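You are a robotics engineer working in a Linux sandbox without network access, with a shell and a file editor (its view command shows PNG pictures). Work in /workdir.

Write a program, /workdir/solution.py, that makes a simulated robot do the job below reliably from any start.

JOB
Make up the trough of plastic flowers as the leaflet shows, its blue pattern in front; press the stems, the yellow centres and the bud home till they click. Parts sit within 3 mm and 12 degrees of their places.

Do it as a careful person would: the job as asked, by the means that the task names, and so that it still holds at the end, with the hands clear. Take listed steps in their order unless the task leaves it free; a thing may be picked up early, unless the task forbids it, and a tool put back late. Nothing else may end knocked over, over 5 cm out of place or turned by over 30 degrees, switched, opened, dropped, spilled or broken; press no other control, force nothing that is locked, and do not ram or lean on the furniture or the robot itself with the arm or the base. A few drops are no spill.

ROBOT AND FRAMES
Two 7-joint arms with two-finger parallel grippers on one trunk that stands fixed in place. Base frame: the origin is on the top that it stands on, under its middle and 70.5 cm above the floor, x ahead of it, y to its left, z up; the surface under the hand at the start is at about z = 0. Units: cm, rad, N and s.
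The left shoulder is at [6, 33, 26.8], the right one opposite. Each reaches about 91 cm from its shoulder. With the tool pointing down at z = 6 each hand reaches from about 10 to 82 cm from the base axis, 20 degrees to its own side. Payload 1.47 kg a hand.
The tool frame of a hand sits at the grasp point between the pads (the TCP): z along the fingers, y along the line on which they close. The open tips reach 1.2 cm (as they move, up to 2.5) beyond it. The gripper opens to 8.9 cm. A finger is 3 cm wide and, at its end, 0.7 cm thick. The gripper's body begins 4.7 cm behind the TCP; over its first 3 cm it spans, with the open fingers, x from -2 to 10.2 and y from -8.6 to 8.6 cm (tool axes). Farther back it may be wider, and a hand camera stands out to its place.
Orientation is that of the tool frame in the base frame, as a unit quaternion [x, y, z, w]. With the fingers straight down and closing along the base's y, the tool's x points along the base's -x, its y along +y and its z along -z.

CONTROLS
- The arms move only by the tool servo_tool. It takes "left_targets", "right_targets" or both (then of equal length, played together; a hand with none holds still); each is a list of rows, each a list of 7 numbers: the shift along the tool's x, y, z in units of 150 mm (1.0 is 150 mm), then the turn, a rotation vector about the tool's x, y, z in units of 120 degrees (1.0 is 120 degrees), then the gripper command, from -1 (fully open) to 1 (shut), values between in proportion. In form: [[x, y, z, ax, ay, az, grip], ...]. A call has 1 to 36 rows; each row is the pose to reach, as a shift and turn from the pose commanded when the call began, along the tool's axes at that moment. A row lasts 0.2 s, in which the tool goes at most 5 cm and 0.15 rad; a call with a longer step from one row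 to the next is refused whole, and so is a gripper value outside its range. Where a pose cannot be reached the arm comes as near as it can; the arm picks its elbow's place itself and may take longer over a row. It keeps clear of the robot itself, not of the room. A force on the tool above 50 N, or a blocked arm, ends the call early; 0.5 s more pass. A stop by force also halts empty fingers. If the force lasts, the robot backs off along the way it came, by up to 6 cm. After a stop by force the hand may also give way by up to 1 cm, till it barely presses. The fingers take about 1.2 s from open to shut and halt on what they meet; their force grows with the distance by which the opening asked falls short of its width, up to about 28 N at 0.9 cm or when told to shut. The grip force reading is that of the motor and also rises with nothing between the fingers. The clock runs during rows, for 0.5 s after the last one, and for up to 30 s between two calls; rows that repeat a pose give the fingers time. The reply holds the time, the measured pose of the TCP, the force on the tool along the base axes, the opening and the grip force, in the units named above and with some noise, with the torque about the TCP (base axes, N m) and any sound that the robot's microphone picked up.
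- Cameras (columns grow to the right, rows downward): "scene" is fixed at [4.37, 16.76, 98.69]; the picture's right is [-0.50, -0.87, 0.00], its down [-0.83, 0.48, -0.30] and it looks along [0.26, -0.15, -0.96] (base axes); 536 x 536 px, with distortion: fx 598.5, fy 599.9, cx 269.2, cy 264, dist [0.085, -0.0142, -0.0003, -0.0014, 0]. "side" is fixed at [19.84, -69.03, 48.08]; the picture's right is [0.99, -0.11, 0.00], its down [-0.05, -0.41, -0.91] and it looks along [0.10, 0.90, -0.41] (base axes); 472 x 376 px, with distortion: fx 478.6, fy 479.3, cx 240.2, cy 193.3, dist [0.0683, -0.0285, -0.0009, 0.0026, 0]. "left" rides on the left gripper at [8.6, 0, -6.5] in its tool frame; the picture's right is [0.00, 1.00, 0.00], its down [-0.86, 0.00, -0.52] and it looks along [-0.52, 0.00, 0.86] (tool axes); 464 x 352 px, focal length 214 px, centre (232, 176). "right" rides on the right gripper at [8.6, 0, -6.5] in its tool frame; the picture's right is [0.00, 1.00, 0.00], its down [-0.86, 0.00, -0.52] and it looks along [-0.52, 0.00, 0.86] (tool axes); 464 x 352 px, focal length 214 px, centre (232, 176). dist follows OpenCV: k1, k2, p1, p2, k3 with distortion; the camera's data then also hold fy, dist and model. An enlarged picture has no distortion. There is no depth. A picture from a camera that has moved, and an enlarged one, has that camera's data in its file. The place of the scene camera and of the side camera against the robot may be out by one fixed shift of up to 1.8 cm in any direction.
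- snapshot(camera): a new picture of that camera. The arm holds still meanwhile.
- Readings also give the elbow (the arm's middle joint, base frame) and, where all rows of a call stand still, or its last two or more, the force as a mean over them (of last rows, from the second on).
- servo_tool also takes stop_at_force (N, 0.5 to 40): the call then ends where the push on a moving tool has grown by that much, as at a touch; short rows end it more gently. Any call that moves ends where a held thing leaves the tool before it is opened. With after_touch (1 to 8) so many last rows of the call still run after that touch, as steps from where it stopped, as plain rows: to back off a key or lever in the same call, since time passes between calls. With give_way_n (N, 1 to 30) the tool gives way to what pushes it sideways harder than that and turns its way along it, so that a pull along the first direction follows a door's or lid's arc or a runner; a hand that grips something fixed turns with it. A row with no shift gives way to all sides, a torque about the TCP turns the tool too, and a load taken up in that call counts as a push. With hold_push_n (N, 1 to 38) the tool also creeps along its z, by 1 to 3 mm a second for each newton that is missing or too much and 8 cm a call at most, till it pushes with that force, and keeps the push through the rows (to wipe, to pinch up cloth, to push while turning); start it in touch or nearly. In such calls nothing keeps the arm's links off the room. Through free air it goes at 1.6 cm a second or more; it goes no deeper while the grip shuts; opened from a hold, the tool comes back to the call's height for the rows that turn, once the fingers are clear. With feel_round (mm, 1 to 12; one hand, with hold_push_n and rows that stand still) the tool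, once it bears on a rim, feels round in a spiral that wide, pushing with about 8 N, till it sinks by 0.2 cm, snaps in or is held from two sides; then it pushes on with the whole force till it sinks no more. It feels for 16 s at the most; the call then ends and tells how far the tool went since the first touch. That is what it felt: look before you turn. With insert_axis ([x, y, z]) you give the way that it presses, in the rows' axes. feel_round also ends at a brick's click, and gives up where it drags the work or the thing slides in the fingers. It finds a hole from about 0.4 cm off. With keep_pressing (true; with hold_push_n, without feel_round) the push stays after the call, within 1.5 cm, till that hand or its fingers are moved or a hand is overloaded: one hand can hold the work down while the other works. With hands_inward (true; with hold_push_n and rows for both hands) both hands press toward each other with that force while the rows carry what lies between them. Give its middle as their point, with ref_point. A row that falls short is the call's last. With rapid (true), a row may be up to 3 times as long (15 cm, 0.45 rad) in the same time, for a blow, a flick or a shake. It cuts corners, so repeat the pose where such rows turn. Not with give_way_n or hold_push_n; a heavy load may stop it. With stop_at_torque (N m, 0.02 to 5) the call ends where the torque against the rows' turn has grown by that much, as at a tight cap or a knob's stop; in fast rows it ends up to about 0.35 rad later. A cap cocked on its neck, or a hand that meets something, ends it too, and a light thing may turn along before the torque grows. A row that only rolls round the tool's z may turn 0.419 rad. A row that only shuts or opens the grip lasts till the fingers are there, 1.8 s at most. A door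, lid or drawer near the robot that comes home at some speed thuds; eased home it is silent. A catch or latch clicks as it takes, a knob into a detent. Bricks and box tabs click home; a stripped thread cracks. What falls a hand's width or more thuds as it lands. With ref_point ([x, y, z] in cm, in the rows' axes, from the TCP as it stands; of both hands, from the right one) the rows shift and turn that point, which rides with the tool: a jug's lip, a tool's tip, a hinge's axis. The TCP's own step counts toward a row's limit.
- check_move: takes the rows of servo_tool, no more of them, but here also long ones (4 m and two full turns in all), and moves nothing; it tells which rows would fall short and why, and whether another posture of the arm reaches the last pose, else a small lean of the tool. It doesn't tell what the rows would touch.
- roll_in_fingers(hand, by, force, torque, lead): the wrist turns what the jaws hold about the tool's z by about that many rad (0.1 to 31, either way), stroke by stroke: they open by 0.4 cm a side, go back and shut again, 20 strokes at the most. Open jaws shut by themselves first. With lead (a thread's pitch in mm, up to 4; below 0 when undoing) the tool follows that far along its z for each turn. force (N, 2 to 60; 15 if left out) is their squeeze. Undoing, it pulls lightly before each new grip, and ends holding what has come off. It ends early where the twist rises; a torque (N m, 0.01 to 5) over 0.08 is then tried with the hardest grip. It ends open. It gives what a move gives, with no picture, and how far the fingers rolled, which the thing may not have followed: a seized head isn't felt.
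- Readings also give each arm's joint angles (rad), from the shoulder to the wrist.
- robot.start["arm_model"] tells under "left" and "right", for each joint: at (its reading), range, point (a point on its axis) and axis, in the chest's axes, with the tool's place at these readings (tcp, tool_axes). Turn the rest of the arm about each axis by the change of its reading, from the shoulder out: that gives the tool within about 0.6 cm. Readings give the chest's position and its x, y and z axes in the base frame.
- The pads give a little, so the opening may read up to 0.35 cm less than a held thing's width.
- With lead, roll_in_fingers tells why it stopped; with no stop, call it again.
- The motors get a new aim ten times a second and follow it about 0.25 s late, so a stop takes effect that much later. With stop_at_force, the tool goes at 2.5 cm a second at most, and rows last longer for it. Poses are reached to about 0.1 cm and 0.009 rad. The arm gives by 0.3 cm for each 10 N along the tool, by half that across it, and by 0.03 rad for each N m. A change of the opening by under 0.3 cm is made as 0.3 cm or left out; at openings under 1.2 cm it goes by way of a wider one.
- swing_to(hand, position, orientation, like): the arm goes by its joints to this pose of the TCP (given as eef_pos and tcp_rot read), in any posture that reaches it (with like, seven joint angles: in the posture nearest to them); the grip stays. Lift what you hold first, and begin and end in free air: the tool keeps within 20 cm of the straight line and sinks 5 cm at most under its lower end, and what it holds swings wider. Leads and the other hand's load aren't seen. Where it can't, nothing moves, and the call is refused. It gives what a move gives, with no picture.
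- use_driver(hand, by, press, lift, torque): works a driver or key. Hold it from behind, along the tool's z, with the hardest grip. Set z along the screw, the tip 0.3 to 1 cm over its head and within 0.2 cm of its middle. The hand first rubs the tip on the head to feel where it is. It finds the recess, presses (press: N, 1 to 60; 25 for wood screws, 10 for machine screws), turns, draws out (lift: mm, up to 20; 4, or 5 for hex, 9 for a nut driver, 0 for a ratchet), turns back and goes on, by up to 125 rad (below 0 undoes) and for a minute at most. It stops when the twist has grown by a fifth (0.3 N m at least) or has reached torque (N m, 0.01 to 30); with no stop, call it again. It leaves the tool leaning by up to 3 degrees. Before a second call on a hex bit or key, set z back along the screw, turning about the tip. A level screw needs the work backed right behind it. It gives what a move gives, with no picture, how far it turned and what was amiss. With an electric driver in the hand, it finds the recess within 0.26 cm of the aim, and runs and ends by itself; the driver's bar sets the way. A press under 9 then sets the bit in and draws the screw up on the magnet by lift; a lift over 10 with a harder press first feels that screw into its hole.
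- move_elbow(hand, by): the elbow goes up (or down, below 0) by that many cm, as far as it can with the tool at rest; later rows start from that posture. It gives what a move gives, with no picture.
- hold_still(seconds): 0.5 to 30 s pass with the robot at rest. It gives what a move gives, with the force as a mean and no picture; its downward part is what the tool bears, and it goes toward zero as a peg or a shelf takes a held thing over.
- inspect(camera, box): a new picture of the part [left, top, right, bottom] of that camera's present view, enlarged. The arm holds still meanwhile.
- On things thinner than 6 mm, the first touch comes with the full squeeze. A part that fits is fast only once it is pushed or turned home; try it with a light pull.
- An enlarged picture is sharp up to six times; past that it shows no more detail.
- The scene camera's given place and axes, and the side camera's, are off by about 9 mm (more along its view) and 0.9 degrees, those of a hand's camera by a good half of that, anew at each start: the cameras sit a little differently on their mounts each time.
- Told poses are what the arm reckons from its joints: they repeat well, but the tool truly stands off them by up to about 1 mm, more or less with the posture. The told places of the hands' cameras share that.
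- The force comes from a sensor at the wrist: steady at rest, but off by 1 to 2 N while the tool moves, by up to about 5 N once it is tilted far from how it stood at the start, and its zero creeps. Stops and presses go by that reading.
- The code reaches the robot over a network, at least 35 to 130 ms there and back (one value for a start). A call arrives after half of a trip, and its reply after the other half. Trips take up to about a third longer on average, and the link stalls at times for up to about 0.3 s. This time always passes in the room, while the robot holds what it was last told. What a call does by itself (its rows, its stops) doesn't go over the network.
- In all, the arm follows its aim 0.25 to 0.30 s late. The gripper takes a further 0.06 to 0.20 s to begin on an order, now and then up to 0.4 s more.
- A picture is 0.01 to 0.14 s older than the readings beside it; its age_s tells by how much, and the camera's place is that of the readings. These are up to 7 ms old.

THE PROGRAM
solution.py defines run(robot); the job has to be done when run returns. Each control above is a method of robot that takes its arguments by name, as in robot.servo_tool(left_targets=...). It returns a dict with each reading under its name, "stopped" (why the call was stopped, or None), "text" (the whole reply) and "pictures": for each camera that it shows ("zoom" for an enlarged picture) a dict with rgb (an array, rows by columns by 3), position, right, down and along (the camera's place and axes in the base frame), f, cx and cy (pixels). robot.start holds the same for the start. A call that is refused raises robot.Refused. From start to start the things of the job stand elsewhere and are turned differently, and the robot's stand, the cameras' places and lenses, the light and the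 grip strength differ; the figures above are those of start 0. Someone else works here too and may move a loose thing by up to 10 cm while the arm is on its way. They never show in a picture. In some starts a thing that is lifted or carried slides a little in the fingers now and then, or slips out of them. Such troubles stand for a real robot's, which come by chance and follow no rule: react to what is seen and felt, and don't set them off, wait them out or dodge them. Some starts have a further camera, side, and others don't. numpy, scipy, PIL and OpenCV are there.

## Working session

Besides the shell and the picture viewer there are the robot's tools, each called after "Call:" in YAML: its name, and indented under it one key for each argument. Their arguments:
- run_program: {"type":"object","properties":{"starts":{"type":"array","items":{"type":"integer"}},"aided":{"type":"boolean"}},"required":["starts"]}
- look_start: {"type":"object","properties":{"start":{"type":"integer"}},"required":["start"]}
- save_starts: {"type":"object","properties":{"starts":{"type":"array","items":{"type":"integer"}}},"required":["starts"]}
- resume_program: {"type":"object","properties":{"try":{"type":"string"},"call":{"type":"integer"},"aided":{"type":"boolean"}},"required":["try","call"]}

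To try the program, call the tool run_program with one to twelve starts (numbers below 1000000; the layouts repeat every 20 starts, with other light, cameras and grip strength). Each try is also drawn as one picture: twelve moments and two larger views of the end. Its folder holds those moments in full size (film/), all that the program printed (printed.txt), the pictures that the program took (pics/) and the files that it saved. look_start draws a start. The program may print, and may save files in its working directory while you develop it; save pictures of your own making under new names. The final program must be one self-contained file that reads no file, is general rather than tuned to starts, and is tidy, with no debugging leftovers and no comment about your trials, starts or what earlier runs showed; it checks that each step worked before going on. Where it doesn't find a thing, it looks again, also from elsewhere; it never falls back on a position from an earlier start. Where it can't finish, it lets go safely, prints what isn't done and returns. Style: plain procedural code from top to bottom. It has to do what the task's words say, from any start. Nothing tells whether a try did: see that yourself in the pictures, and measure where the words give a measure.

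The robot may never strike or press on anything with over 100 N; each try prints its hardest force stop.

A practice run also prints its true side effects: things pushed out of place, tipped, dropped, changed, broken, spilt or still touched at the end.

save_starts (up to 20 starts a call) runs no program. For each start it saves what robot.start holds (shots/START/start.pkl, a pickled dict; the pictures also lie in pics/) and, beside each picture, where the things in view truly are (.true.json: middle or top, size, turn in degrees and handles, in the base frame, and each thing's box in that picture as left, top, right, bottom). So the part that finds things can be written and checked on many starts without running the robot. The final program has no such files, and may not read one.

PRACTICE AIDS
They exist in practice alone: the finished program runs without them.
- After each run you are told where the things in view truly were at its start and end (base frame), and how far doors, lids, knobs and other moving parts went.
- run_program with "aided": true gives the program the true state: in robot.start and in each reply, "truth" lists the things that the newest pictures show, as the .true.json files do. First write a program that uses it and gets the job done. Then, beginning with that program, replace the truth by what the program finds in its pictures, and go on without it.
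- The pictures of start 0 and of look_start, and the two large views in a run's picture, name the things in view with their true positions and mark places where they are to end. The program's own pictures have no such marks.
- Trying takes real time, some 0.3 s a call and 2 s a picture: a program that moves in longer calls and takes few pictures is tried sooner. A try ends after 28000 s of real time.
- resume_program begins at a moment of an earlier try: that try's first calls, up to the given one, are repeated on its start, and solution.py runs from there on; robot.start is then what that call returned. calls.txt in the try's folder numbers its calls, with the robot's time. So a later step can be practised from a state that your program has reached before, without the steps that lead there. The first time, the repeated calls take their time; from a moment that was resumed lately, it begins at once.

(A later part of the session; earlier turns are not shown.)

```bash
cd /workdir; wc -l src/*; cat src/00_head.py src/10_arms.py src/20_mesh.py src/25_shapes.py
```

```text
   82 src/00_head.py
  158 src/10_arms.py
   73 src/20_mesh.py
   56 src/25_shapes.py
  349 src/30_move.py
  260 src/40_see.py
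  170 src/50_survey.py
  176 src/55_find.py
   36 src/58_places.py
  218 src/60_plan.py
  284 src/70_handle.py
  134 src/80_job.py
 1996 total
"""Make up the trough of plastic flowers as the leaflet shows.

Units are cm, N and degrees (joint angles in rad). A pose is a 4 x 4 matrix.
The file runs from the bottom layer up: poses, the arms, the shapes of the
parts, clearance and moves, seeing, handling, and last the job itself.
"""
from functools import cache, lru_cache
from itertools import combinations, product

import cv2
import numpy as np
from scipy import ndimage
from scipy.optimize import least_squares, linear_sum_assignment
from scipy.spatial import cKDTree
from scipy.spatial.distance import cdist
from scipy.spatial.transform import Rotation

HANDS = ('left', 'right')
UP = np.array([0., 0., 1.])
NOW = {}      # the robot, its latest readings and the place of the bench
ARMS = {}     # per hand: joints, camera mount, opening and load
THINGS = []   # what has been found: dicts with kind, colour and pose


class Trouble(Exception):
    """A step did not work out; the caller may try it anew."""


# ---------------------------------------------------------------- poses

def frame(place=(0, 0, 0), axes=np.eye(3)):
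    pose = np.eye(4)
    pose[:3, :3], pose[:3, 3] = axes, place
    return pose


def turned(axis, degrees):
    return frame(axes=Rotation.from_euler(axis, degrees, degrees=True).as_matrix())


def shifted(pose, by):
    return frame(pose[:3, 3] + by, pose[:3, :3])


def nudged(pose, change):
    return pose @ frame(change[:3], Rotation.from_rotvec(change[3:]).as_matrix())


def inv(pose):
    return frame(-pose[:3, :3].T @ pose[:3, 3], pose[:3, :3].T)


def carry(pose, points):
    return np.asarray(points, float) @ pose[:3, :3].T + pose[:3, 3]


def unit(vectors):
    return vectors / (np.linalg.norm(vectors, axis=-1, keepdims=True) + 1e-12)


def apart(a, b):
    """Distance and angle between two poses."""
    step = inv(a) @ b
    return np.linalg.norm(step[:3, 3]), np.degrees(Rotation.from_matrix(step[:3, :3]).magnitude())


def tilt(pose):
    return np.degrees(np.arccos(np.clip(pose[2, 2], -1, 1)))


def heading(pose):
    return np.degrees(np.arctan2(pose[1, 0] - pose[0, 1], pose[0, 0] + pose[1, 1]))


def wrapped(degrees, period=360.):
    return (degrees + period / 2) % period - period / 2


def downward(yaw, lean=0., roll=0.):
    """Tool pointing down with its camera toward yaw; lean raises the camera."""
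    return turned('z', yaw) @ turned('x', 180) @ turned('y', lean) @ turned('x', roll)


# ---------------------------------------------------------------- the arms

UPPER_ARM = np.array([5.25, 0, 29.3])
FOREARM = np.array([-7.75, 0, 34.25])
WRIST = np.array([-7.6, 0, 24.68])
HINGES = (2, 1, 2, 1, 2, 1, 2)
WIDEST = 8.9
# Within these joint angles the elbow is up and the wrist is not flipped.
NATURAL = np.array([[-2.3, 2.3], [-1.5, 1.8], [-1.2, 1.2], [0.5, 3.1], [-1.7, 1.7], [-0.3, 2.9], [-3.0, 3.0]])


def about_z(angle):
    c, s, o = np.cos(angle), np.sin(angle), np.zeros(len(angle))
    return np.stack([c, -s, o, s, c, o, o, o, o + 1], -1).reshape(-1, 3, 3)


def about_y(angle):
    c, s, o = np.cos(angle), np.sin(angle), np.zeros(len(angle))
    return np.stack([c, o, s, o, o + 1, o, -s, o, c], -1).reshape(-1, 3, 3)


def read_arms(start):
    for hand in HANDS:
        model = start['arm_model'][hand]
        back, signs = np.eye(3), []
        for axis, at, k in zip(model['axis'], model['at'], HINGES):
            signs.append(np.sign((back @ axis)[k]))
            back = back @ Rotation.from_rotvec(-at * unit(np.array(axis))).as_matrix()
        ARMS[hand] = dict(
            signs=np.array(signs), range=np.array(model['range']),
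            shoulder=np.array(model['point'][0]) + start['chest position'],
            roll=np.radians(heading(back @ np.array(model['tool_axes']).T)),
            gap=start[hand + '_finger_gap'], load=None, mount=np.eye(4))


def links(hand, joints):
    """Origins and axes of the seven links, for each row of joint angles."""
    arm = ARMS[hand]
    t = np.atleast_2d(joints) * arm['signs']
    axes = [about_z(t[:, 0])]
    for k in range(1, 6):
        axes.append(axes[-1] @ (about_y if k % 2 else about_z)(t[:, k]))
    axes.append(axes[-1] @ about_z(t[:, 6] + arm['roll']))
    shoulder = np.tile(arm['shoulder'], (len(t), 1))
    elbow = shoulder + axes[2] @ UPPER_ARM
    wrist = elbow + axes[3] @ FOREARM
    origins = [shoulder, shoulder, elbow, elbow, wrist, wrist, wrist + axes[5] @ WRIST]
    return np.stack(origins, 1), np.stack(axes, 1)


def tool_at(hand, joints):
    origins, axes = links(hand, joints)
    return frame(origins[0, 6], axes[0, 6])


def spare(joints, limits):
    """How far each joint is from the nearer of its limits."""
    return np.minimum(joints - limits[:, 0], limits[:, 1] - joints)


def postures(hand, pose, count=240):
    """Joint angles that give this tool pose, sampled along the last joint."""
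    arm = ARMS[hand]
    t7 = np.linspace(-3.0, 3.0, count)
    sixth = pose[:3, :3] @ about_z(-t7 - arm['roll'])
    line = pose[:3, 3] - sixth @ WRIST - arm['shoulder']
    span = np.linalg.norm(line, axis=1)
    a, b = np.linalg.norm(UPPER_ARM), np.linalg.norm(FOREARM)
    bend = (span ** 2 - a ** 2 - b ** 2) / (2 * a * b)
    t4 = np.arctan2(*UPPER_ARM[::2]) - np.arctan2(*FOREARM[::2]) + np.arccos(np.clip(bend, -1, 1))
    chord = UPPER_ARM + about_y(t4) @ FOREARM
    slant = np.arctan2(chord[:, 0], chord[:, 2])
    aim = about_z(np.arctan2(line[:, 1], line[:, 0])) @ about_y(np.arccos(line[:, 2] / span))
    y = np.einsum('nji,nj->ni', aim, sixth[:, :, 1])
    swivel = -np.cos(t4 - slant) * y[:, 2] / (np.sin(t4 - slant) * np.hypot(y[:, 0], y[:, 1]) + 1e-12)
    found = []
    for side in (1, -1):
        psi = np.arctan2(y[:, 1], y[:, 0]) + side * np.arccos(np.clip(swivel, -1, 1))
        third = aim @ about_z(psi) @ about_y(-slant)
        rest = np.swapaxes(third @ about_y(t4), 1, 2) @ sixth
        t5, t6 = np.arctan2(-rest[:, 0, 1], rest[:, 1, 1]), np.arctan2(-rest[:, 2, 0], rest[:, 2, 2])
        for s in (1, -1):
            t1 = np.arctan2(s * third[:, 1, 2], s * third[:, 0, 2])
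            t2 = s * np.arccos(np.clip(third[:, 2, 2], -1, 1))
            t3 = np.arctan2(s * third[:, 2, 1], -s * third[:, 2, 0])
            joints = np.stack([t1, t2, t3, t4, t5, t6, t7], 1) * arm['signs']
            found.append(joints[(spare(joints, arm['range']) > 0.12).all(1) & (abs(bend) < 0.985) & (abs(swivel) < 1)])
    return np.concatenate(found)


def leverage(hand, joints):
    """How the tool shifts (in units of 30 cm) and turns as each joint turns, for each row of joint angles."""
    origins, axes = links(hand, joints)
    hinges = axes[:, range(7), :, HINGES].transpose(1, 0, 2) * ARMS[hand]['signs'][:, None]
    return np.concatenate([np.cross(hinges, origins[:, 6:] - origins) / 30, hinges], 2).transpose(0, 2, 1)


def agility(hand, joints):
    """About 0.3 in a handy posture; near 0 where the tool can hardly move in some direction."""
    return np.linalg.svd(leverage(hand, joints), compute_uv=False)[:, -1]


def led(hand, joints, poses):
    """The postures that the arm takes up as its tool is led through poses close together: it turns its joints the least."""
    found = []
    for pose in poses:
        for _ in range(2):
            now = tool_at(hand, joints)
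            miss = np.r_[(pose - now)[:3, 3] / 30, Rotation.from_matrix((pose @ inv(now))[:3, :3]).as_rotvec()]
            joints = joints + np.linalg.pinv(leverage(hand, joints)[0]) @ miss
        found.append(joints)
    return np.array(found)


def tip_reach(gap):
    """How far the finger tips stand beyond the tool point at this opening."""
    return np.sqrt(5.5 ** 2 - (gap / 2 - 0.9) ** 2) - 3.0


def chain(points, radius):
    """Balls (x, y, z, r) along a broken line."""
    balls = [[*points[0], radius]]
        count = int(np.ceil(np.linalg.norm(np.subtract(b, a)) / radius))
        balls += [[*p, radius] for p in np.linspace(a, b, count + 1)[1:]]
    return balls


ARM_HULL = [
    (1, chain([(0, 0, 0), (0, -8, 0), (0, -8, 9), (0, 0, 13), (0, 0, 20)], 5.5)),
    (2, chain([(-5.25, 0, -9), (-3, -5, -4), (0, -6, 0)], 5.5)),
    (3, chain([(0, 6, 0), (-7.75, 3, 3), (-7.75, 0, 16)], 6.0)),
    (4, chain([(0, 0, -18), (0, 8, -9), (0, 8, 0), (0, -2, 0)], 4.8)),
    (5, chain([(0, 0, 0), (-7.6, 0, 0)], 5.3) + chain([(-7.6, 0, 4), (-7.6, 0, 9)], 4.6))]
ARM_LINK = np.array([k for k, balls in ARM_HULL for _ in balls])
ARM_BALLS = np.array([ball for _, balls in ARM_HULL for ball in balls], float)


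@lru_cache(maxsize=200)
def hand_balls(gap):
    """The gripper, its fingers and its camera as balls in the tool frame."""
    tip, y = tip_reach(gap), gap / 2
    half = chain([(x, y + 0.35, tip - z) for x, z in ((-1.15, 3.7), (-1.15, 0.36), (1.15, 0.36), (1.15, 3.7))], 0.36)
    half += chain([(0, y + 0.7, tip - 1.3), (0, y + 0.7, tip - 3.7)], 0.7)
    for x in (-0.6, 0.6):
        half += chain([(x, y + 1.3, tip - 4.9), (x, y + 2.8, tip - 6.0), (x / 3, 4.1 + 0.36 * gap, tip - 7.0)], 1.3)
        half += [[x, 1.1, -6.7, 2.2], [x, 3.3, -6.7, 2.2]]
    half += [[0, 0.7, -9.5, 3.4], [0, 2.2, -9.5, 3.4], [0, 1.5, -13, 4.0]]
    middle = [[-4.2, 0, -9, 2.3], [-4.2, 0, -11.3, 2.3], [8.9, 0, -7.0, 2.3], [6.2, 0, -10.2, 1.4]]
    return np.vstack([half, np.array(half) * [1, -1, 1, 1], middle])


def arm_points(hand, joints):
    origins, axes = links(hand, joints)
    centres = ARM_BALLS[:, :3] * [1, 1 if hand == 'left' else -1, 1]
    return origins[:, ARM_LINK] + np.einsum('nkij,kj->nki', axes[:, ARM_LINK], centres)


# ---------------------------------------------------------------- shapes

def grid_faces(rows, columns, closed):
    index = np.arange(rows * columns).reshape(rows, columns)
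    if closed:
        index = np.c_[index, index[:, 0]]
    a, b, c, d = (part.ravel() for part in (index[:-1, :-1], index[:-1, 1:], index[1:, 1:], index[1:, :-1]))
    return np.r_[np.c_[a, b, c], np.c_[a, c, d]]


def lathe(profile, sides=20):
    """A round piece from (radius, height) pairs."""
    angles = np.arange(sides) * 2 * np.pi / sides
    points = [(r * np.cos(a), r * np.sin(a), z) for r, z in profile for a in angles]
    return [(np.array(points), grid_faces(len(profile), sides, True))]


def slab(profile, corner, pose=np.eye(4)):
    """A box-like piece with cut corners from (half length, half width, height) rings."""
    points = []
    for x, y, z in profile:
        cut = min(corner, x / 2, y / 2)
        half = [(x, y - cut, z), (x - cut, y, z), (cut - x, y, z), (-x, y - cut, z)]
        points += half + [(-u, -v, w) for u, v, w in half]
    return [(carry(pose, points), grid_faces(len(profile), 8, True))]


def brick(x, y, low, high, corner=0.02, pose=np.eye(4)):
    return slab([(0.01, 0.01, low), (x, y, low), (x, y, high), (0.01, 0.01, high)], corner, pose)


def hub(radius, height):
    return lathe([(0.01, 0), (radius, 0), (radius, height), (0.01, height)])


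def petals(count, ribs):
    """A ring of petals. A rib is radius, height, half width, and how far its ends lie in and up."""
    points = [(r - inward * a * a, half * a, z + rise * a * a)
              for r, z, half, inward, rise in ribs for a in np.linspace(-1, 1, 5)]
    return [(carry(turned('z', 360 * k / count), points), grid_faces(len(ribs), 5, False)) for k in range(count)]


def thinned(points, step):
    return points[np.unique(np.round(points / step) @ [1e8, 1e4, 1], return_index=True)[1]]


def surface(pieces, step):
    """Points all over the pieces, about a step apart."""
    cloud = []
    for points, faces in pieces:
        for a, b, c in points[faces]:
            n, m, o = (int(np.linalg.norm(side) / step) + 2 for side in (a - b, b - c, c - a))
            a, b, c = (a, b, c) if n <= min(m, o) else (b, c, a) if m <= o else (c, a, b)
            cloud.append(np.linspace(np.linspace(a, b, min(n, m, o)), c, max(n, m, o)).reshape(-1, 3))
    return thinned(np.vstack(cloud), step)


def shape(pieces, unseen=(), step=0.22, **facts):
    """Join pieces to one mesh. Unseen pieces have another colour: they only take up room."""
    starts = np.cumsum([0] + [len(points) for points, _ in pieces])
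    points = np.vstack([points for points, _ in pieces])
    faces = np.vstack([faces + start for (_, faces), start in zip(pieces, starts)])
    sides = {}
    for k, face in enumerate(faces):
        for a, b in zip(face, np.roll(face, 1)):
            sides.setdefault((min(a, b), max(a, b)), []).append(k)
    cloud = surface([*pieces, *unseen], step)
    middle = np.array([0, 0, (cloud[:, 2].min() + cloud[:, 2].max()) / 2])
    return dict(pieces=pieces, points=points, faces=faces, edges=np.array(list(sides)), cloud=cloud, middle=middle,
                beside=np.array([(pair[0], pair[-1]) for pair in sides.values()]), height=cloud[:, 2].max(),
                radius=np.linalg.norm(cloud - middle, axis=1).max(), **facts)


FOOT = [(0.01, 0), (0.38, 0), (0.49, 0.15), (0.49, 3.7)]
COLLAR = 4.06
PIN = 3.65
SOIL = 6.2
ROUND = 15
RODS = ('short', 'long', 'medium', 'bud')   # in the order of their holes
HOLES = np.array([[-7.5, 0, SOIL], [0, 0, SOIL], [7.5, 0, SOIL], [4.0, 2.4, SOIL]])
BLOOMS = ('red', 'pink', 'orange')
# The lines of the leaflet, in its order: kind, colour and hole.
LEAFLET = ([(RODS[hole], 'green', hole) for hole in (0, 2, 1)]
           + [(kind, 'green', hole) for kind in ('leaf', 'calyx') for hole in (0, 2, 1)]
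           + [(kind, BLOOMS[hole], hole) for kind in ('large', 'small') for hole in (0, 2, 1)]
           + [('centre', 'yellow', hole) for hole in (0, 2, 1)] + [('bud', 'green', 3)])
STACK = dict(calyx=0, large=1.16, small=1.76, centre=2.36)   # heights on the pin
FOOT_DEPTH = 2.5


def stem(length):
    shaft = [(0.7, 3.85), (0.7, COLLAR), (0.42, COLLAR), (0.42, length - PIN)]
    pin = [(0.26, length - PIN), (0.26, length - 0.12), (0.19, length), (0.01, length)]
    return shape(lathe(FOOT + shaft + pin, 14), period=ROUND)


def pads(gap):
    """The ends of the fingers in the tool frame."""
    pieces = []
    for side in (0, 180):
        pose = turned('z', side) @ frame([0.06 * (1 - side / 90), gap / 2, tip_reach(gap) - 2.03]) @ turned('x', -90)
        pieces += brick(1.5, 1.95, 0, 0.2, 0.28, pose) + brick(1.5, 2.06, 0.2, 0.7, 0.18, pose) + brick(0.72, 1.3, 0.7, 1.39, 0.35, pose)
    return shape(pieces)


SHAPES = dict(
    board=shape(brick(14.5, 27, 0, 0.8, pose=frame([3, 0, 0])), step=2),
    rack=shape(brick(2, 9.5, 0, 3)),
    trough=shape(slab([(10.4, 3.75, 0), (10.75, 4.1, 6.8), (10.4, 3.75, 6.8), (10.4, 3.75, SOIL), (0.01, 0.01, SOIL)], 0.6), period=360),
    short=stem(11.8), medium=stem(14.8), long=stem(17.8),
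    bud=shape(lathe(FOOT + [(0.36, 3.7), (0.36, 14.8), (0.75, 15.33), (0.8, 15.93), (0.01, 15.93)], 14),
              lathe([(0.8, 15.93), (0.98, 16.64), (0.81, 17.62), (0.19, 18.54), (0.01, 18.54)]), period=ROUND),
    leaf=shape(hub(0.79, 1.37) + petals(2, [
        [0.66, 0.52, 0.21, 0.02, -0.11], [1.21, 0.92, 0.94, -0.11, 0.12], [1.73, 1.18, 1.15, -0.03, 0.18],
        [2.35, 1.45, 1.09, 0.05, 0.2], [3.01, 1.62, 0.72, 0.09, 0.12], [3.61, 1.53, 0.12, 0.02, 0.03]]), period=180),
    calyx=shape(hub(0.8, 1.16) + petals(5, [
        [0.56, 0.66, 0.11, 0.04, 0.05], [0.92, 0.78, 0.41, -0.07, 0.09], [1.19, 0.88, 0.47, -0.04, 0.05],
        [1.5, 0.99, 0.42, -0.05, 0], [1.79, 1.02, 0.3, 0.08, 0.01]]), period=72),
    large=shape(hub(0.61, 0.6) + petals(6, [
        [0.55, 0.22, 0.3, 0.08, 0], [1.61, 0.48, 0.84, 0.15, -0.04], [2.49, 0.73, 1.22, 0.39, -0.11],
        [2.67, 1.01, 1.39, 0.38, -0.06], [2.82, 1.63, 1.18, 0.2, -0.09], [2.94, 2.06, 0.84, 0.12, 0.03],
        [3.0, 2.27, 0.43, 0.06, 0.01]]), period=60),
    small=shape(hub(0.61, 0.6) + petals(5, [
        [0.55, 0.2, 0.33, 0.11, 0], [1.29, 0.35, 0.78, 0.24, -0.03], [1.72, 0.45, 1.05, 0.35, -0.04],
        [1.85, 0.83, 1.14, 0.35, -0.09], [1.98, 1.43, 0.92, 0.26, 0.1], [2.04, 1.78, 0.65, 0.11, -0.07],
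        [2.06, 1.86, 0.28, 0.05, 0.01]]), period=72),
    centre=shape(lathe([(0.01, 0), (0.805, 0), (0.805, 1.57), (0.4, 1.99), (0.01, 1.99)]), period=ROUND))
```

```bash
cd /workdir; cat src/30_move.py
```

```text
# ---------------------------------------------------------------- clearance

BOARD_TOP = 0.8
# A zone is the pose of its middle and its half sizes. Those of the furniture are given from
# the bench frame, which lies on the table under the trough's place on the board.
FURNITURE = [
    (frame([2.45, 46.75, 0]) @ turned('z', -9.4), (11, 16.8, 41.5)),   # trolley
    (frame([26.75, 52.5, 0]) @ turned('z', 4), (8.8, 20.3, 110)),      # shelves
    (frame([6, -45, 0]), (17, 15.5, 7.5)),                             # mallet and box
    (frame([38.5, -53.5, 0]), (21.5, 16.5, 30)),                       # cans and bottle
    (frame([30.1, 2, 11.1]) @ turned('y', 27), (5, 21.2, 15.5))]       # leaflet
BOARD = (frame([3, 0, 0]), (14.5, 27, BOARD_TOP))
TABLE = (frame([45, 15, -5]), (55, 105, 5))
POST = (frame([0.25, 0, 0]), (8.25, 6, 110))
FREE_AIR = 1.2
STIFF = 0.1


def on_bench(zones):
    return [(NOW['bench'] @ pose, half) for pose, half in zones]


def points_of(things):
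    return np.vstack([carry(thing['pose'], SHAPES[thing['kind']]['cloud']) for thing in things] + [[0, 0, -99]])


def all_but(*things):
    """The things that stand about, less these and less what a hand holds."""
    left_out = [*things, *(ARMS[hand]['load'] for hand in HANDS)]
    return [thing for thing in THINGS if not any(thing is other for other in left_out)]


def forget(thing):
    THINGS[:] = [other for other in THINGS if other is not thing]


def surroundings(hand, things, parked=False):
    """All that this hand's arm has to keep off: zones, points of things, the robot."""
    other = HANDS[hand == 'left']
    joints = ARMS[other]['park'] if parked else joints_now(other)
    balls = hand_balls(WIDEST)[::4]
    robot = [np.c_[arm_points(other, joints)[0], ARM_BALLS[:, 3]],
             np.c_[carry(tool_at(other, joints), balls[:, :3]), balls[:, 3] + 1.5]]
    for x, y, z in (ARMS[h]['shoulder'] for h in HANDS):
        robot.append(chain([(x, y, 0), (x, y, 4), (x, y, 8)], 7.2) + chain([(x, y, 13), (x, y, z - 6)], 6.0))
    # The fingers are to stay out of the small cups, whose petals would catch on them.
    lid = np.vstack([lathe([(radius, 1.8)])[0][0] for radius in (0.9, 1.3, 1.7)])
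    points = np.vstack([points_of(things), *(carry(thing['pose'], lid) for thing in things if thing['kind'] == 'small' and 'hole' in thing)])
    return dict(zones=[(inv(pose), half) for pose, half in on_bench(FURNITURE + [BOARD] + NOW['unknown']) + [TABLE, POST]],
                things=cKDTree(points), sketch=cKDTree(thinned(points, 0.8)), robot=np.vstack(robot), others=len(robot[0]) + len(robot[1]))


def room_at(points, radii, around, robot, enough=4.0):
    """Least gap between each set of balls and the surroundings, as far as it matters."""
    flat = points.reshape(-1, 3)
    reach = enough + radii.max()
    gap = around['sketch' if radii.min() > 4 else 'things'].query(flat, distance_upper_bound=reach)[0]
    robot = robot[np.linalg.norm(robot[:, :3] - np.clip(robot[:, :3], flat.min(0), flat.max(0)), axis=1) < reach + robot[:, 3]]
    gap = np.minimum(gap, (cdist(flat, robot[:, :3]) - robot[:, 3]).min(1, initial=99))
    for inward, half in around['zones']:
        beyond = np.maximum(abs(carry(inward, flat)) - half, 0)
        gap = np.minimum(gap, np.sqrt(np.einsum('ij,ij->i', beyond, beyond)))
    return np.minimum((gap.reshape(points.shape[:2]) - radii).min(1), enough)


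def hand_room(poses, balls, around, enough=4.0):
    poses = np.asarray(poses)
    points = np.einsum('nij,kj->nki', poses[:, :3, :3], balls[:, :3]) + poses[:, None, :3, 3]
    return room_at(points, balls[:, 3], around, around['robot'], enough)


def arm_room(hand, joints, around):
    """Least gap of the arm to its surroundings and to itself, for each row of joint angles."""
    points, far = arm_points(hand, joints), ARM_LINK >= 4
    room = np.minimum(room_at(points[:, far], ARM_BALLS[far, 3], around, around['robot']),
                      room_at(points[:, ~far], ARM_BALLS[~far, 3], around, around['robot'][:around['others']]))
    origins, axes = links(hand, joints)
    ends = origins[:, 6, None] + np.einsum('nij,kj->nki', axes[:, 6], [[0, 0, -2], [0, 0, -9], [8.9, 0, -7]])
    ends, radii = np.concatenate([ends, points[:, far]], 1), np.r_[3, 4.5, 2, ARM_BALLS[far, 3]]
    own = np.linalg.norm(ends[:, :, None] - points[:, None, ARM_LINK == 1], axis=3) - radii[:, None] - 7.0
    return np.minimum(room, own.min((1, 2)))


def load_balls(thing, grasp):
    """Balls round a thing that is held; grasp is its pose in the tool frame."""
    cloud = thinned(SHAPES[thing['kind']]['cloud'], 0.7 + 0.8 * (thing['kind'] == 'trough'))
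    return np.c_[carry(grasp, cloud), np.full(len(cloud), 0.1)]


def carried_balls(hand):
    """The hand with what it holds; a hanging stem gets room to slide down."""
    arm = ARMS[hand]
    balls = hand_balls(NOW['read'][hand + '_finger_gap'])
    if arm['load'] is None:
        return balls
    grasp = arm['load']['grasp']
    slid = [[*carry(grasp, -depth * UP), 0.5] for depth in range(1, 4 if arm['load']['kind'] in RODS and tilt(tool(hand) @ grasp) < 30 else 0)]
    return np.vstack([balls, load_balls(arm['load'], grasp), *slid])


def best_postures(hand, poses, around, first=None):
    """Postures for the first pose, best first, from which the arm can follow all the poses; and their costs."""
    first = joints = postures(hand, poses[0], 120) if first is None else first
    room, strain = np.full(len(first), 9.), np.zeros(len(first))
    for k, pose in enumerate(poses):
        following = postures(hand, pose, 480) if k else first
        if not len(following) or not (room > 0.5).any():
            return first[:0], strain[:0]
        steps = cdist(joints, following)
        joints = following[steps.argmin(1)]
        nimble = agility(hand, joints)
        room = np.where((steps.min(1) < 0.9) & (nimble > STIFF), np.minimum(room, arm_room(hand, joints, around)), -1)
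        awkward = 6 * np.maximum(0.45 - spare(joints, ARMS[hand]['range']), 0) + 6 * np.clip(-spare(joints, NATURAL), 0, 1)
        strain = np.maximum(strain, awkward.sum(1) + 2 * steps.min(1) + 30 * np.maximum(0.22 - nimble, 0))
    cost = (1.5 * np.maximum(4 - room, 0) + strain + abs(first[:, 2]) + 0.6 * abs(first[:, 4])
            + 0.15 * abs(first - joints_now(hand)).sum(1))
    ranks = [k for k in np.argsort(cost) if room[k] > 0.5]
    return first[ranks], cost[ranks]


def between(a, b):
    """Postures on the straight line from a to b, a small move of the tool apart."""
    return np.linspace(a, b, int(abs(b - a) @ [8, 8, 6, 6, 4, 4, 4] * 2.5) + 2)


def find_way(hand, goal, around, patience):
    """Postures that lead to the goal along straight, clear lines of the joints; two trees grow till they meet."""
    start, balls, chance = joints_now(hand), carried_balls(hand), NOW['chance']

    def room(joints):
        origins, axes = links(hand, joints)
        poses = np.concatenate([axes[:, 6], origins[:, 6, :, None]], 2)
        return np.min([arm_room(hand, joints, around), hand_room(poses, balls, around), 14 * agility(hand, joints)], axis=0)

    ends = np.minimum(room(np.array([start, goal])) - 0.25, FREE_AIR)

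    def clear(a, b, margin):
        for joints in (np.linspace(a, b, 7), between(a, b)):
            need = np.minimum(*(end + margin ** 2 * abs(joints - near).max(1) for end, near in zip(ends, (start, goal))))
            if (room(joints) < np.minimum(need, margin)).any():
                return False
        return True

    if clear(start, goal, 2.0):
        return [start, goal]
    trees = [[[start]], [[goal]]]
    for turn in range(patience):
        margin, side = 2.0 if turn < 250 else 1.1, turn % 2
        root = trees[side][0][0]
        if turn < 8:
            lifted = np.vstack([postures(hand, shifted(tool_at(hand, root), (5 + 3 * turn) * UP)), root])[:-1]
            aim = lifted[np.linalg.norm(lifted - root, axis=1).argmin()] if len(lifted) else root
        else:
            aim = root + (trees[1 - side][0][0] - root) * chance.uniform(0, 1, 7) ** 2 + chance.normal(0, chance.uniform(0.1, 0.7), 7)
            aim = np.clip(aim, *(ARMS[hand]['range'] + [0.15, -0.15]).T)
        branch = min(trees[side], key=lambda way: np.linalg.norm(way[-1] - aim))
        stop = branch[-1] + (aim - branch[-1]) / max(1, np.linalg.norm(aim - branch[-1]) / chance.uniform(0.3, 1.5 + 2 * (turn < 8)))
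        if not clear(branch[-1], stop, margin):
            continue
        trees[side].append([*branch, stop])
        for other in sorted(trees[1 - side], key=lambda way: np.linalg.norm(way[-1] - stop))[:3]:
            if clear(stop, other[-1], margin):
                way = [*branch, stop, *other[::-1]][::1 - 2 * side]
                short = [0]
                while short[-1] < len(way) - 1:
                    short.append(next(k for k in range(len(way) - 1, short[-1], -1) if k == short[-1] + 1 or clear(way[short[-1]], way[k], margin)))
                return [way[k] for k in short]
    return []


# ---------------------------------------------------------------- moves

def order(control, **arguments):
    """Call one of the robot's controls and keep its readings."""
    try:
        reply = getattr(NOW['robot'], control)(**arguments)
    except NOW['robot'].Refused as refusal:
        raise Trouble(f'{control} was refused: {refusal}') from None
    if 'left_eef_pos' in reply:
        NOW['read'] = reply
    NOW['clicks'] += any(line.startswith('heard') and ('snap' in line or 'click' in line) for line in reply.get('text', '').splitlines())
    NOW['settled'] = control in ('hold_still', 'snapshot', 'inspect')
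    return reply


def tool(hand):
    read = NOW['read']
    return frame(read[hand + '_eef_pos'], Rotation.from_quat(read[hand + '_tcp_rot']).as_matrix())


def joints_now(hand):
    return np.array(NOW['read'][hand + '_joint angles'], float)


def force(hand):
    return np.array(NOW['read'][hand + '_contact_force'], float)


def opening(hand):
    return NOW['read'][hand + '_finger_gap']


def gripping(hand):
    return opening(hand) > 0.35 and NOW['read'][hand + '_grasp_force'] > 2


def check_grip(hand):
    load = ARMS[hand]['load']
    if load is not None and not gripping(hand):
        ARMS[hand]['load'] = None
        forget(load)
        raise Trouble(f"the {load['colour']} {load['kind']} is not in the fingers")


def rows_for(hand, steps):
    """The arguments that take the tool through these steps from its present pose."""
    grip = np.clip(1 - 2 * ARMS[hand]['gap'] / WIDEST, -1, 1)
    steps = np.array(steps)
    turns = Rotation.from_matrix(steps[:, :3, :3]).as_rotvec(degrees=True)
    return {hand + '_targets': np.c_[steps[:, :3, 3] / 15, turns / 120, [grip] * len(steps)].tolist()}


def servo(hand, step, pace=3.0, rest=0, **options):
    """Move by a step given in the tool frame, at most pace cm a row, then rest some rows."""
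    shift, turn = step[:3, 3], Rotation.from_matrix(step[:3, :3]).as_rotvec()
    count = int(np.clip(np.ceil(max(np.linalg.norm(shift) / pace, np.linalg.norm(turn) / 0.1)), 1, 36 - rest))
    steps = [nudged(np.eye(4), np.r_[shift, turn] * k / count) for k in [*range(1, count + 1), *[count] * rest]]
    return order('servo_tool', **rows_for(hand, steps), **options)


def slide(hand, by, **options):
    """Shift the tool by a vector given in the base frame."""
    return servo(hand, frame(tool(hand)[:3, :3].T @ by), **options)


def glide(hand, pose, **options):
    """Go straight to a pose nearby."""
    return servo(hand, inv(tool(hand)) @ pose, **options)


def set_gap(hand, gap):
    ARMS[hand]['gap'] = float(np.clip(gap, 0, WIDEST))
    return servo(hand, np.eye(4))


def lead_through(hand, poses):
    """Lead the tool through poses that lie close together, in as few rows as its speed allows."""
    rows = []
    for pose, following in zip(poses, [*poses[1:], None]):
        if following is None or np.max(np.divide(apart(rows[-1] if rows else tool(hand), following), [3.5, 5.7])) > 1:
            rows.append(pose)
    for k in range(0, len(rows), 28):
        stopped = order('servo_tool', **rows_for(hand, inv(tool(hand)) @ rows[k:k + 28]))['stopped']
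        check_grip(hand)
        if stopped or apart(tool(hand), rows[k:k + 28][-1])[0] > 1:
            raise Trouble(f'the {hand} arm was stopped on its way')


def take_posture(hand, joints):
    """Swing the elbow round by a little, to a posture nearby."""
    pose = tool_at(hand, joints)
    order('swing_to', hand=hand, position=pose[:3, 3].tolist(), like=joints.tolist(),
          orientation=Rotation.from_matrix(pose[:3, :3]).as_quat().tolist())
    check_grip(hand)
    if abs(joints_now(hand) - joints).max() > 0.2:
        raise Trouble(f'the {hand} arm did not take up its posture')


def travel(hand, way, around, will_do):
    """Lead the tool along a way. The arm picks its own postures; if they will not do, it is kept near those of the way."""
    legs = [between(a, b)[1:] for a, b in zip(way, way[1:])]
    planned = np.vstack(legs)
    own = led(hand, way[0], [tool_at(hand, joints) for joints in planned])
    free = (will_do(own[-1]) and spare(own, ARMS[hand]['range']).min() > 0.1 and agility(hand, own).min() > 1.8 * STIFF
            and (arm_room(hand, own, around) > np.minimum(arm_room(hand, planned, around) - 0.3, 2)).all())
    for leg in legs:
        while len(leg):
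            poses = [tool_at(hand, joints) for joints in leg]
            own = led(hand, joints_now(hand), poses)
            astray = (abs(own - leg).max(1) > 0.3) | (spare(own, ARMS[hand]['range']).min(1) < 0.06)
            astray |= agility(hand, own) < STIFF
            astray |= arm_room(hand, own, around) < np.minimum(arm_room(hand, leg, around) - 0.8, 1.5)
            count = len(leg) if free or not astray.any() else astray.argmax()
            lead_through(hand, poses[:count])
            if count < len(leg):
                take_posture(hand, leg[count])
            leg = leg[count + 1:]
    if not will_do(joints_now(hand)):
        if abs(joints_now(hand) - way[-1]).max() > 0.45:
            raise Trouble(f'the {hand} arm has come into an awkward posture')
        take_posture(hand, way[-1])


def swing(hand, goals, will_do):
    """Go through free air to the first of these postures that there is a way to, or to another that will do as well."""
    around = surroundings(hand, all_but())
    for patience, goal in product((250, 2000), goals[:32:8]):
        way = find_way(hand, goal, around, patience)
        if way:
            return travel(hand, way, around, will_do)
    raise Trouble(f'there is no free way for the {hand} arm')


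def choose_parking():
    """Each arm waits to its own side; the left one turns as far from the bench as its shoulder has room for."""
    ARMS['right']['park'] = np.array([-0.4, -0.6, 0, 2.0, 0, 1.7, 0]) * ARMS['right']['signs']
    sweep = np.array([[turn, -0.2, 0, 1.3, 0, 2.0, 0] for turn in np.arange(2.2, 0.9, -0.2)]) * ARMS['left']['signs']
    ARMS['left']['park'] = sweep[np.minimum(arm_room('left', sweep, surroundings('left', [], parked=True)), 2).argmax()]


def is_parked(hand):
    return abs(joints_now(hand) - ARMS[hand]['park']).max() < 0.45


def park(hand):
    if not is_parked(hand):
        swing(hand, [ARMS[hand]['park']], lambda joints: abs(joints - ARMS[hand]['park']).max() < 0.35)


def in_reach(hand, poses):
    """Whether the robot says that it can glide through these poses."""
    return 'fall short' not in order('check_move', **rows_for(hand, inv(tool(hand)) @ poses))['text']


def go_to(hand, poses, gap=None):
    """Go to the first pose, in a posture from which the arm can glide through the others; returns whether the robot agrees."""
    park(HANDS[hand == 'left'])
    around = surroundings(hand, all_but())
    if gap is not None:
        if hand_room([tool(hand)], hand_balls(gap), around)[0] < 1:
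            slide(hand, 4 * UP, stop_at_force=8)
        set_gap(hand, gap)
    goals, costs = best_postures(hand, poses, around)
    swing(hand, goals, lambda joints: min([99, *best_postures(hand, poses, around, joints[None])[1]]) < costs[0] + 1.5)
    return in_reach(hand, poses)


def can_glide(hand, poses, around, room=0.8):
    """Whether the hand, with what it holds, can go straight through these poses from where it is."""
    poses = [tool(hand), *poses]
    path = []
    for a, b in zip(poses, poses[1:]):
        turn, count = Rotation.from_matrix((inv(a) @ b)[:3, :3]).as_rotvec(), int(np.dot(apart(a, b), [1, 0.2])) + 1
        path += [shifted(a @ frame(axes=Rotation.from_rotvec(turn * k / count).as_matrix()), (b - a)[:3, 3] * k / count)
                 for k in range(1, count + 1)]
    return (hand_room(path, carried_balls(hand), around, 1.5).min() >= room
            and len(best_postures(hand, poses, around, joints_now(hand)[None])[0]) > 0)
```

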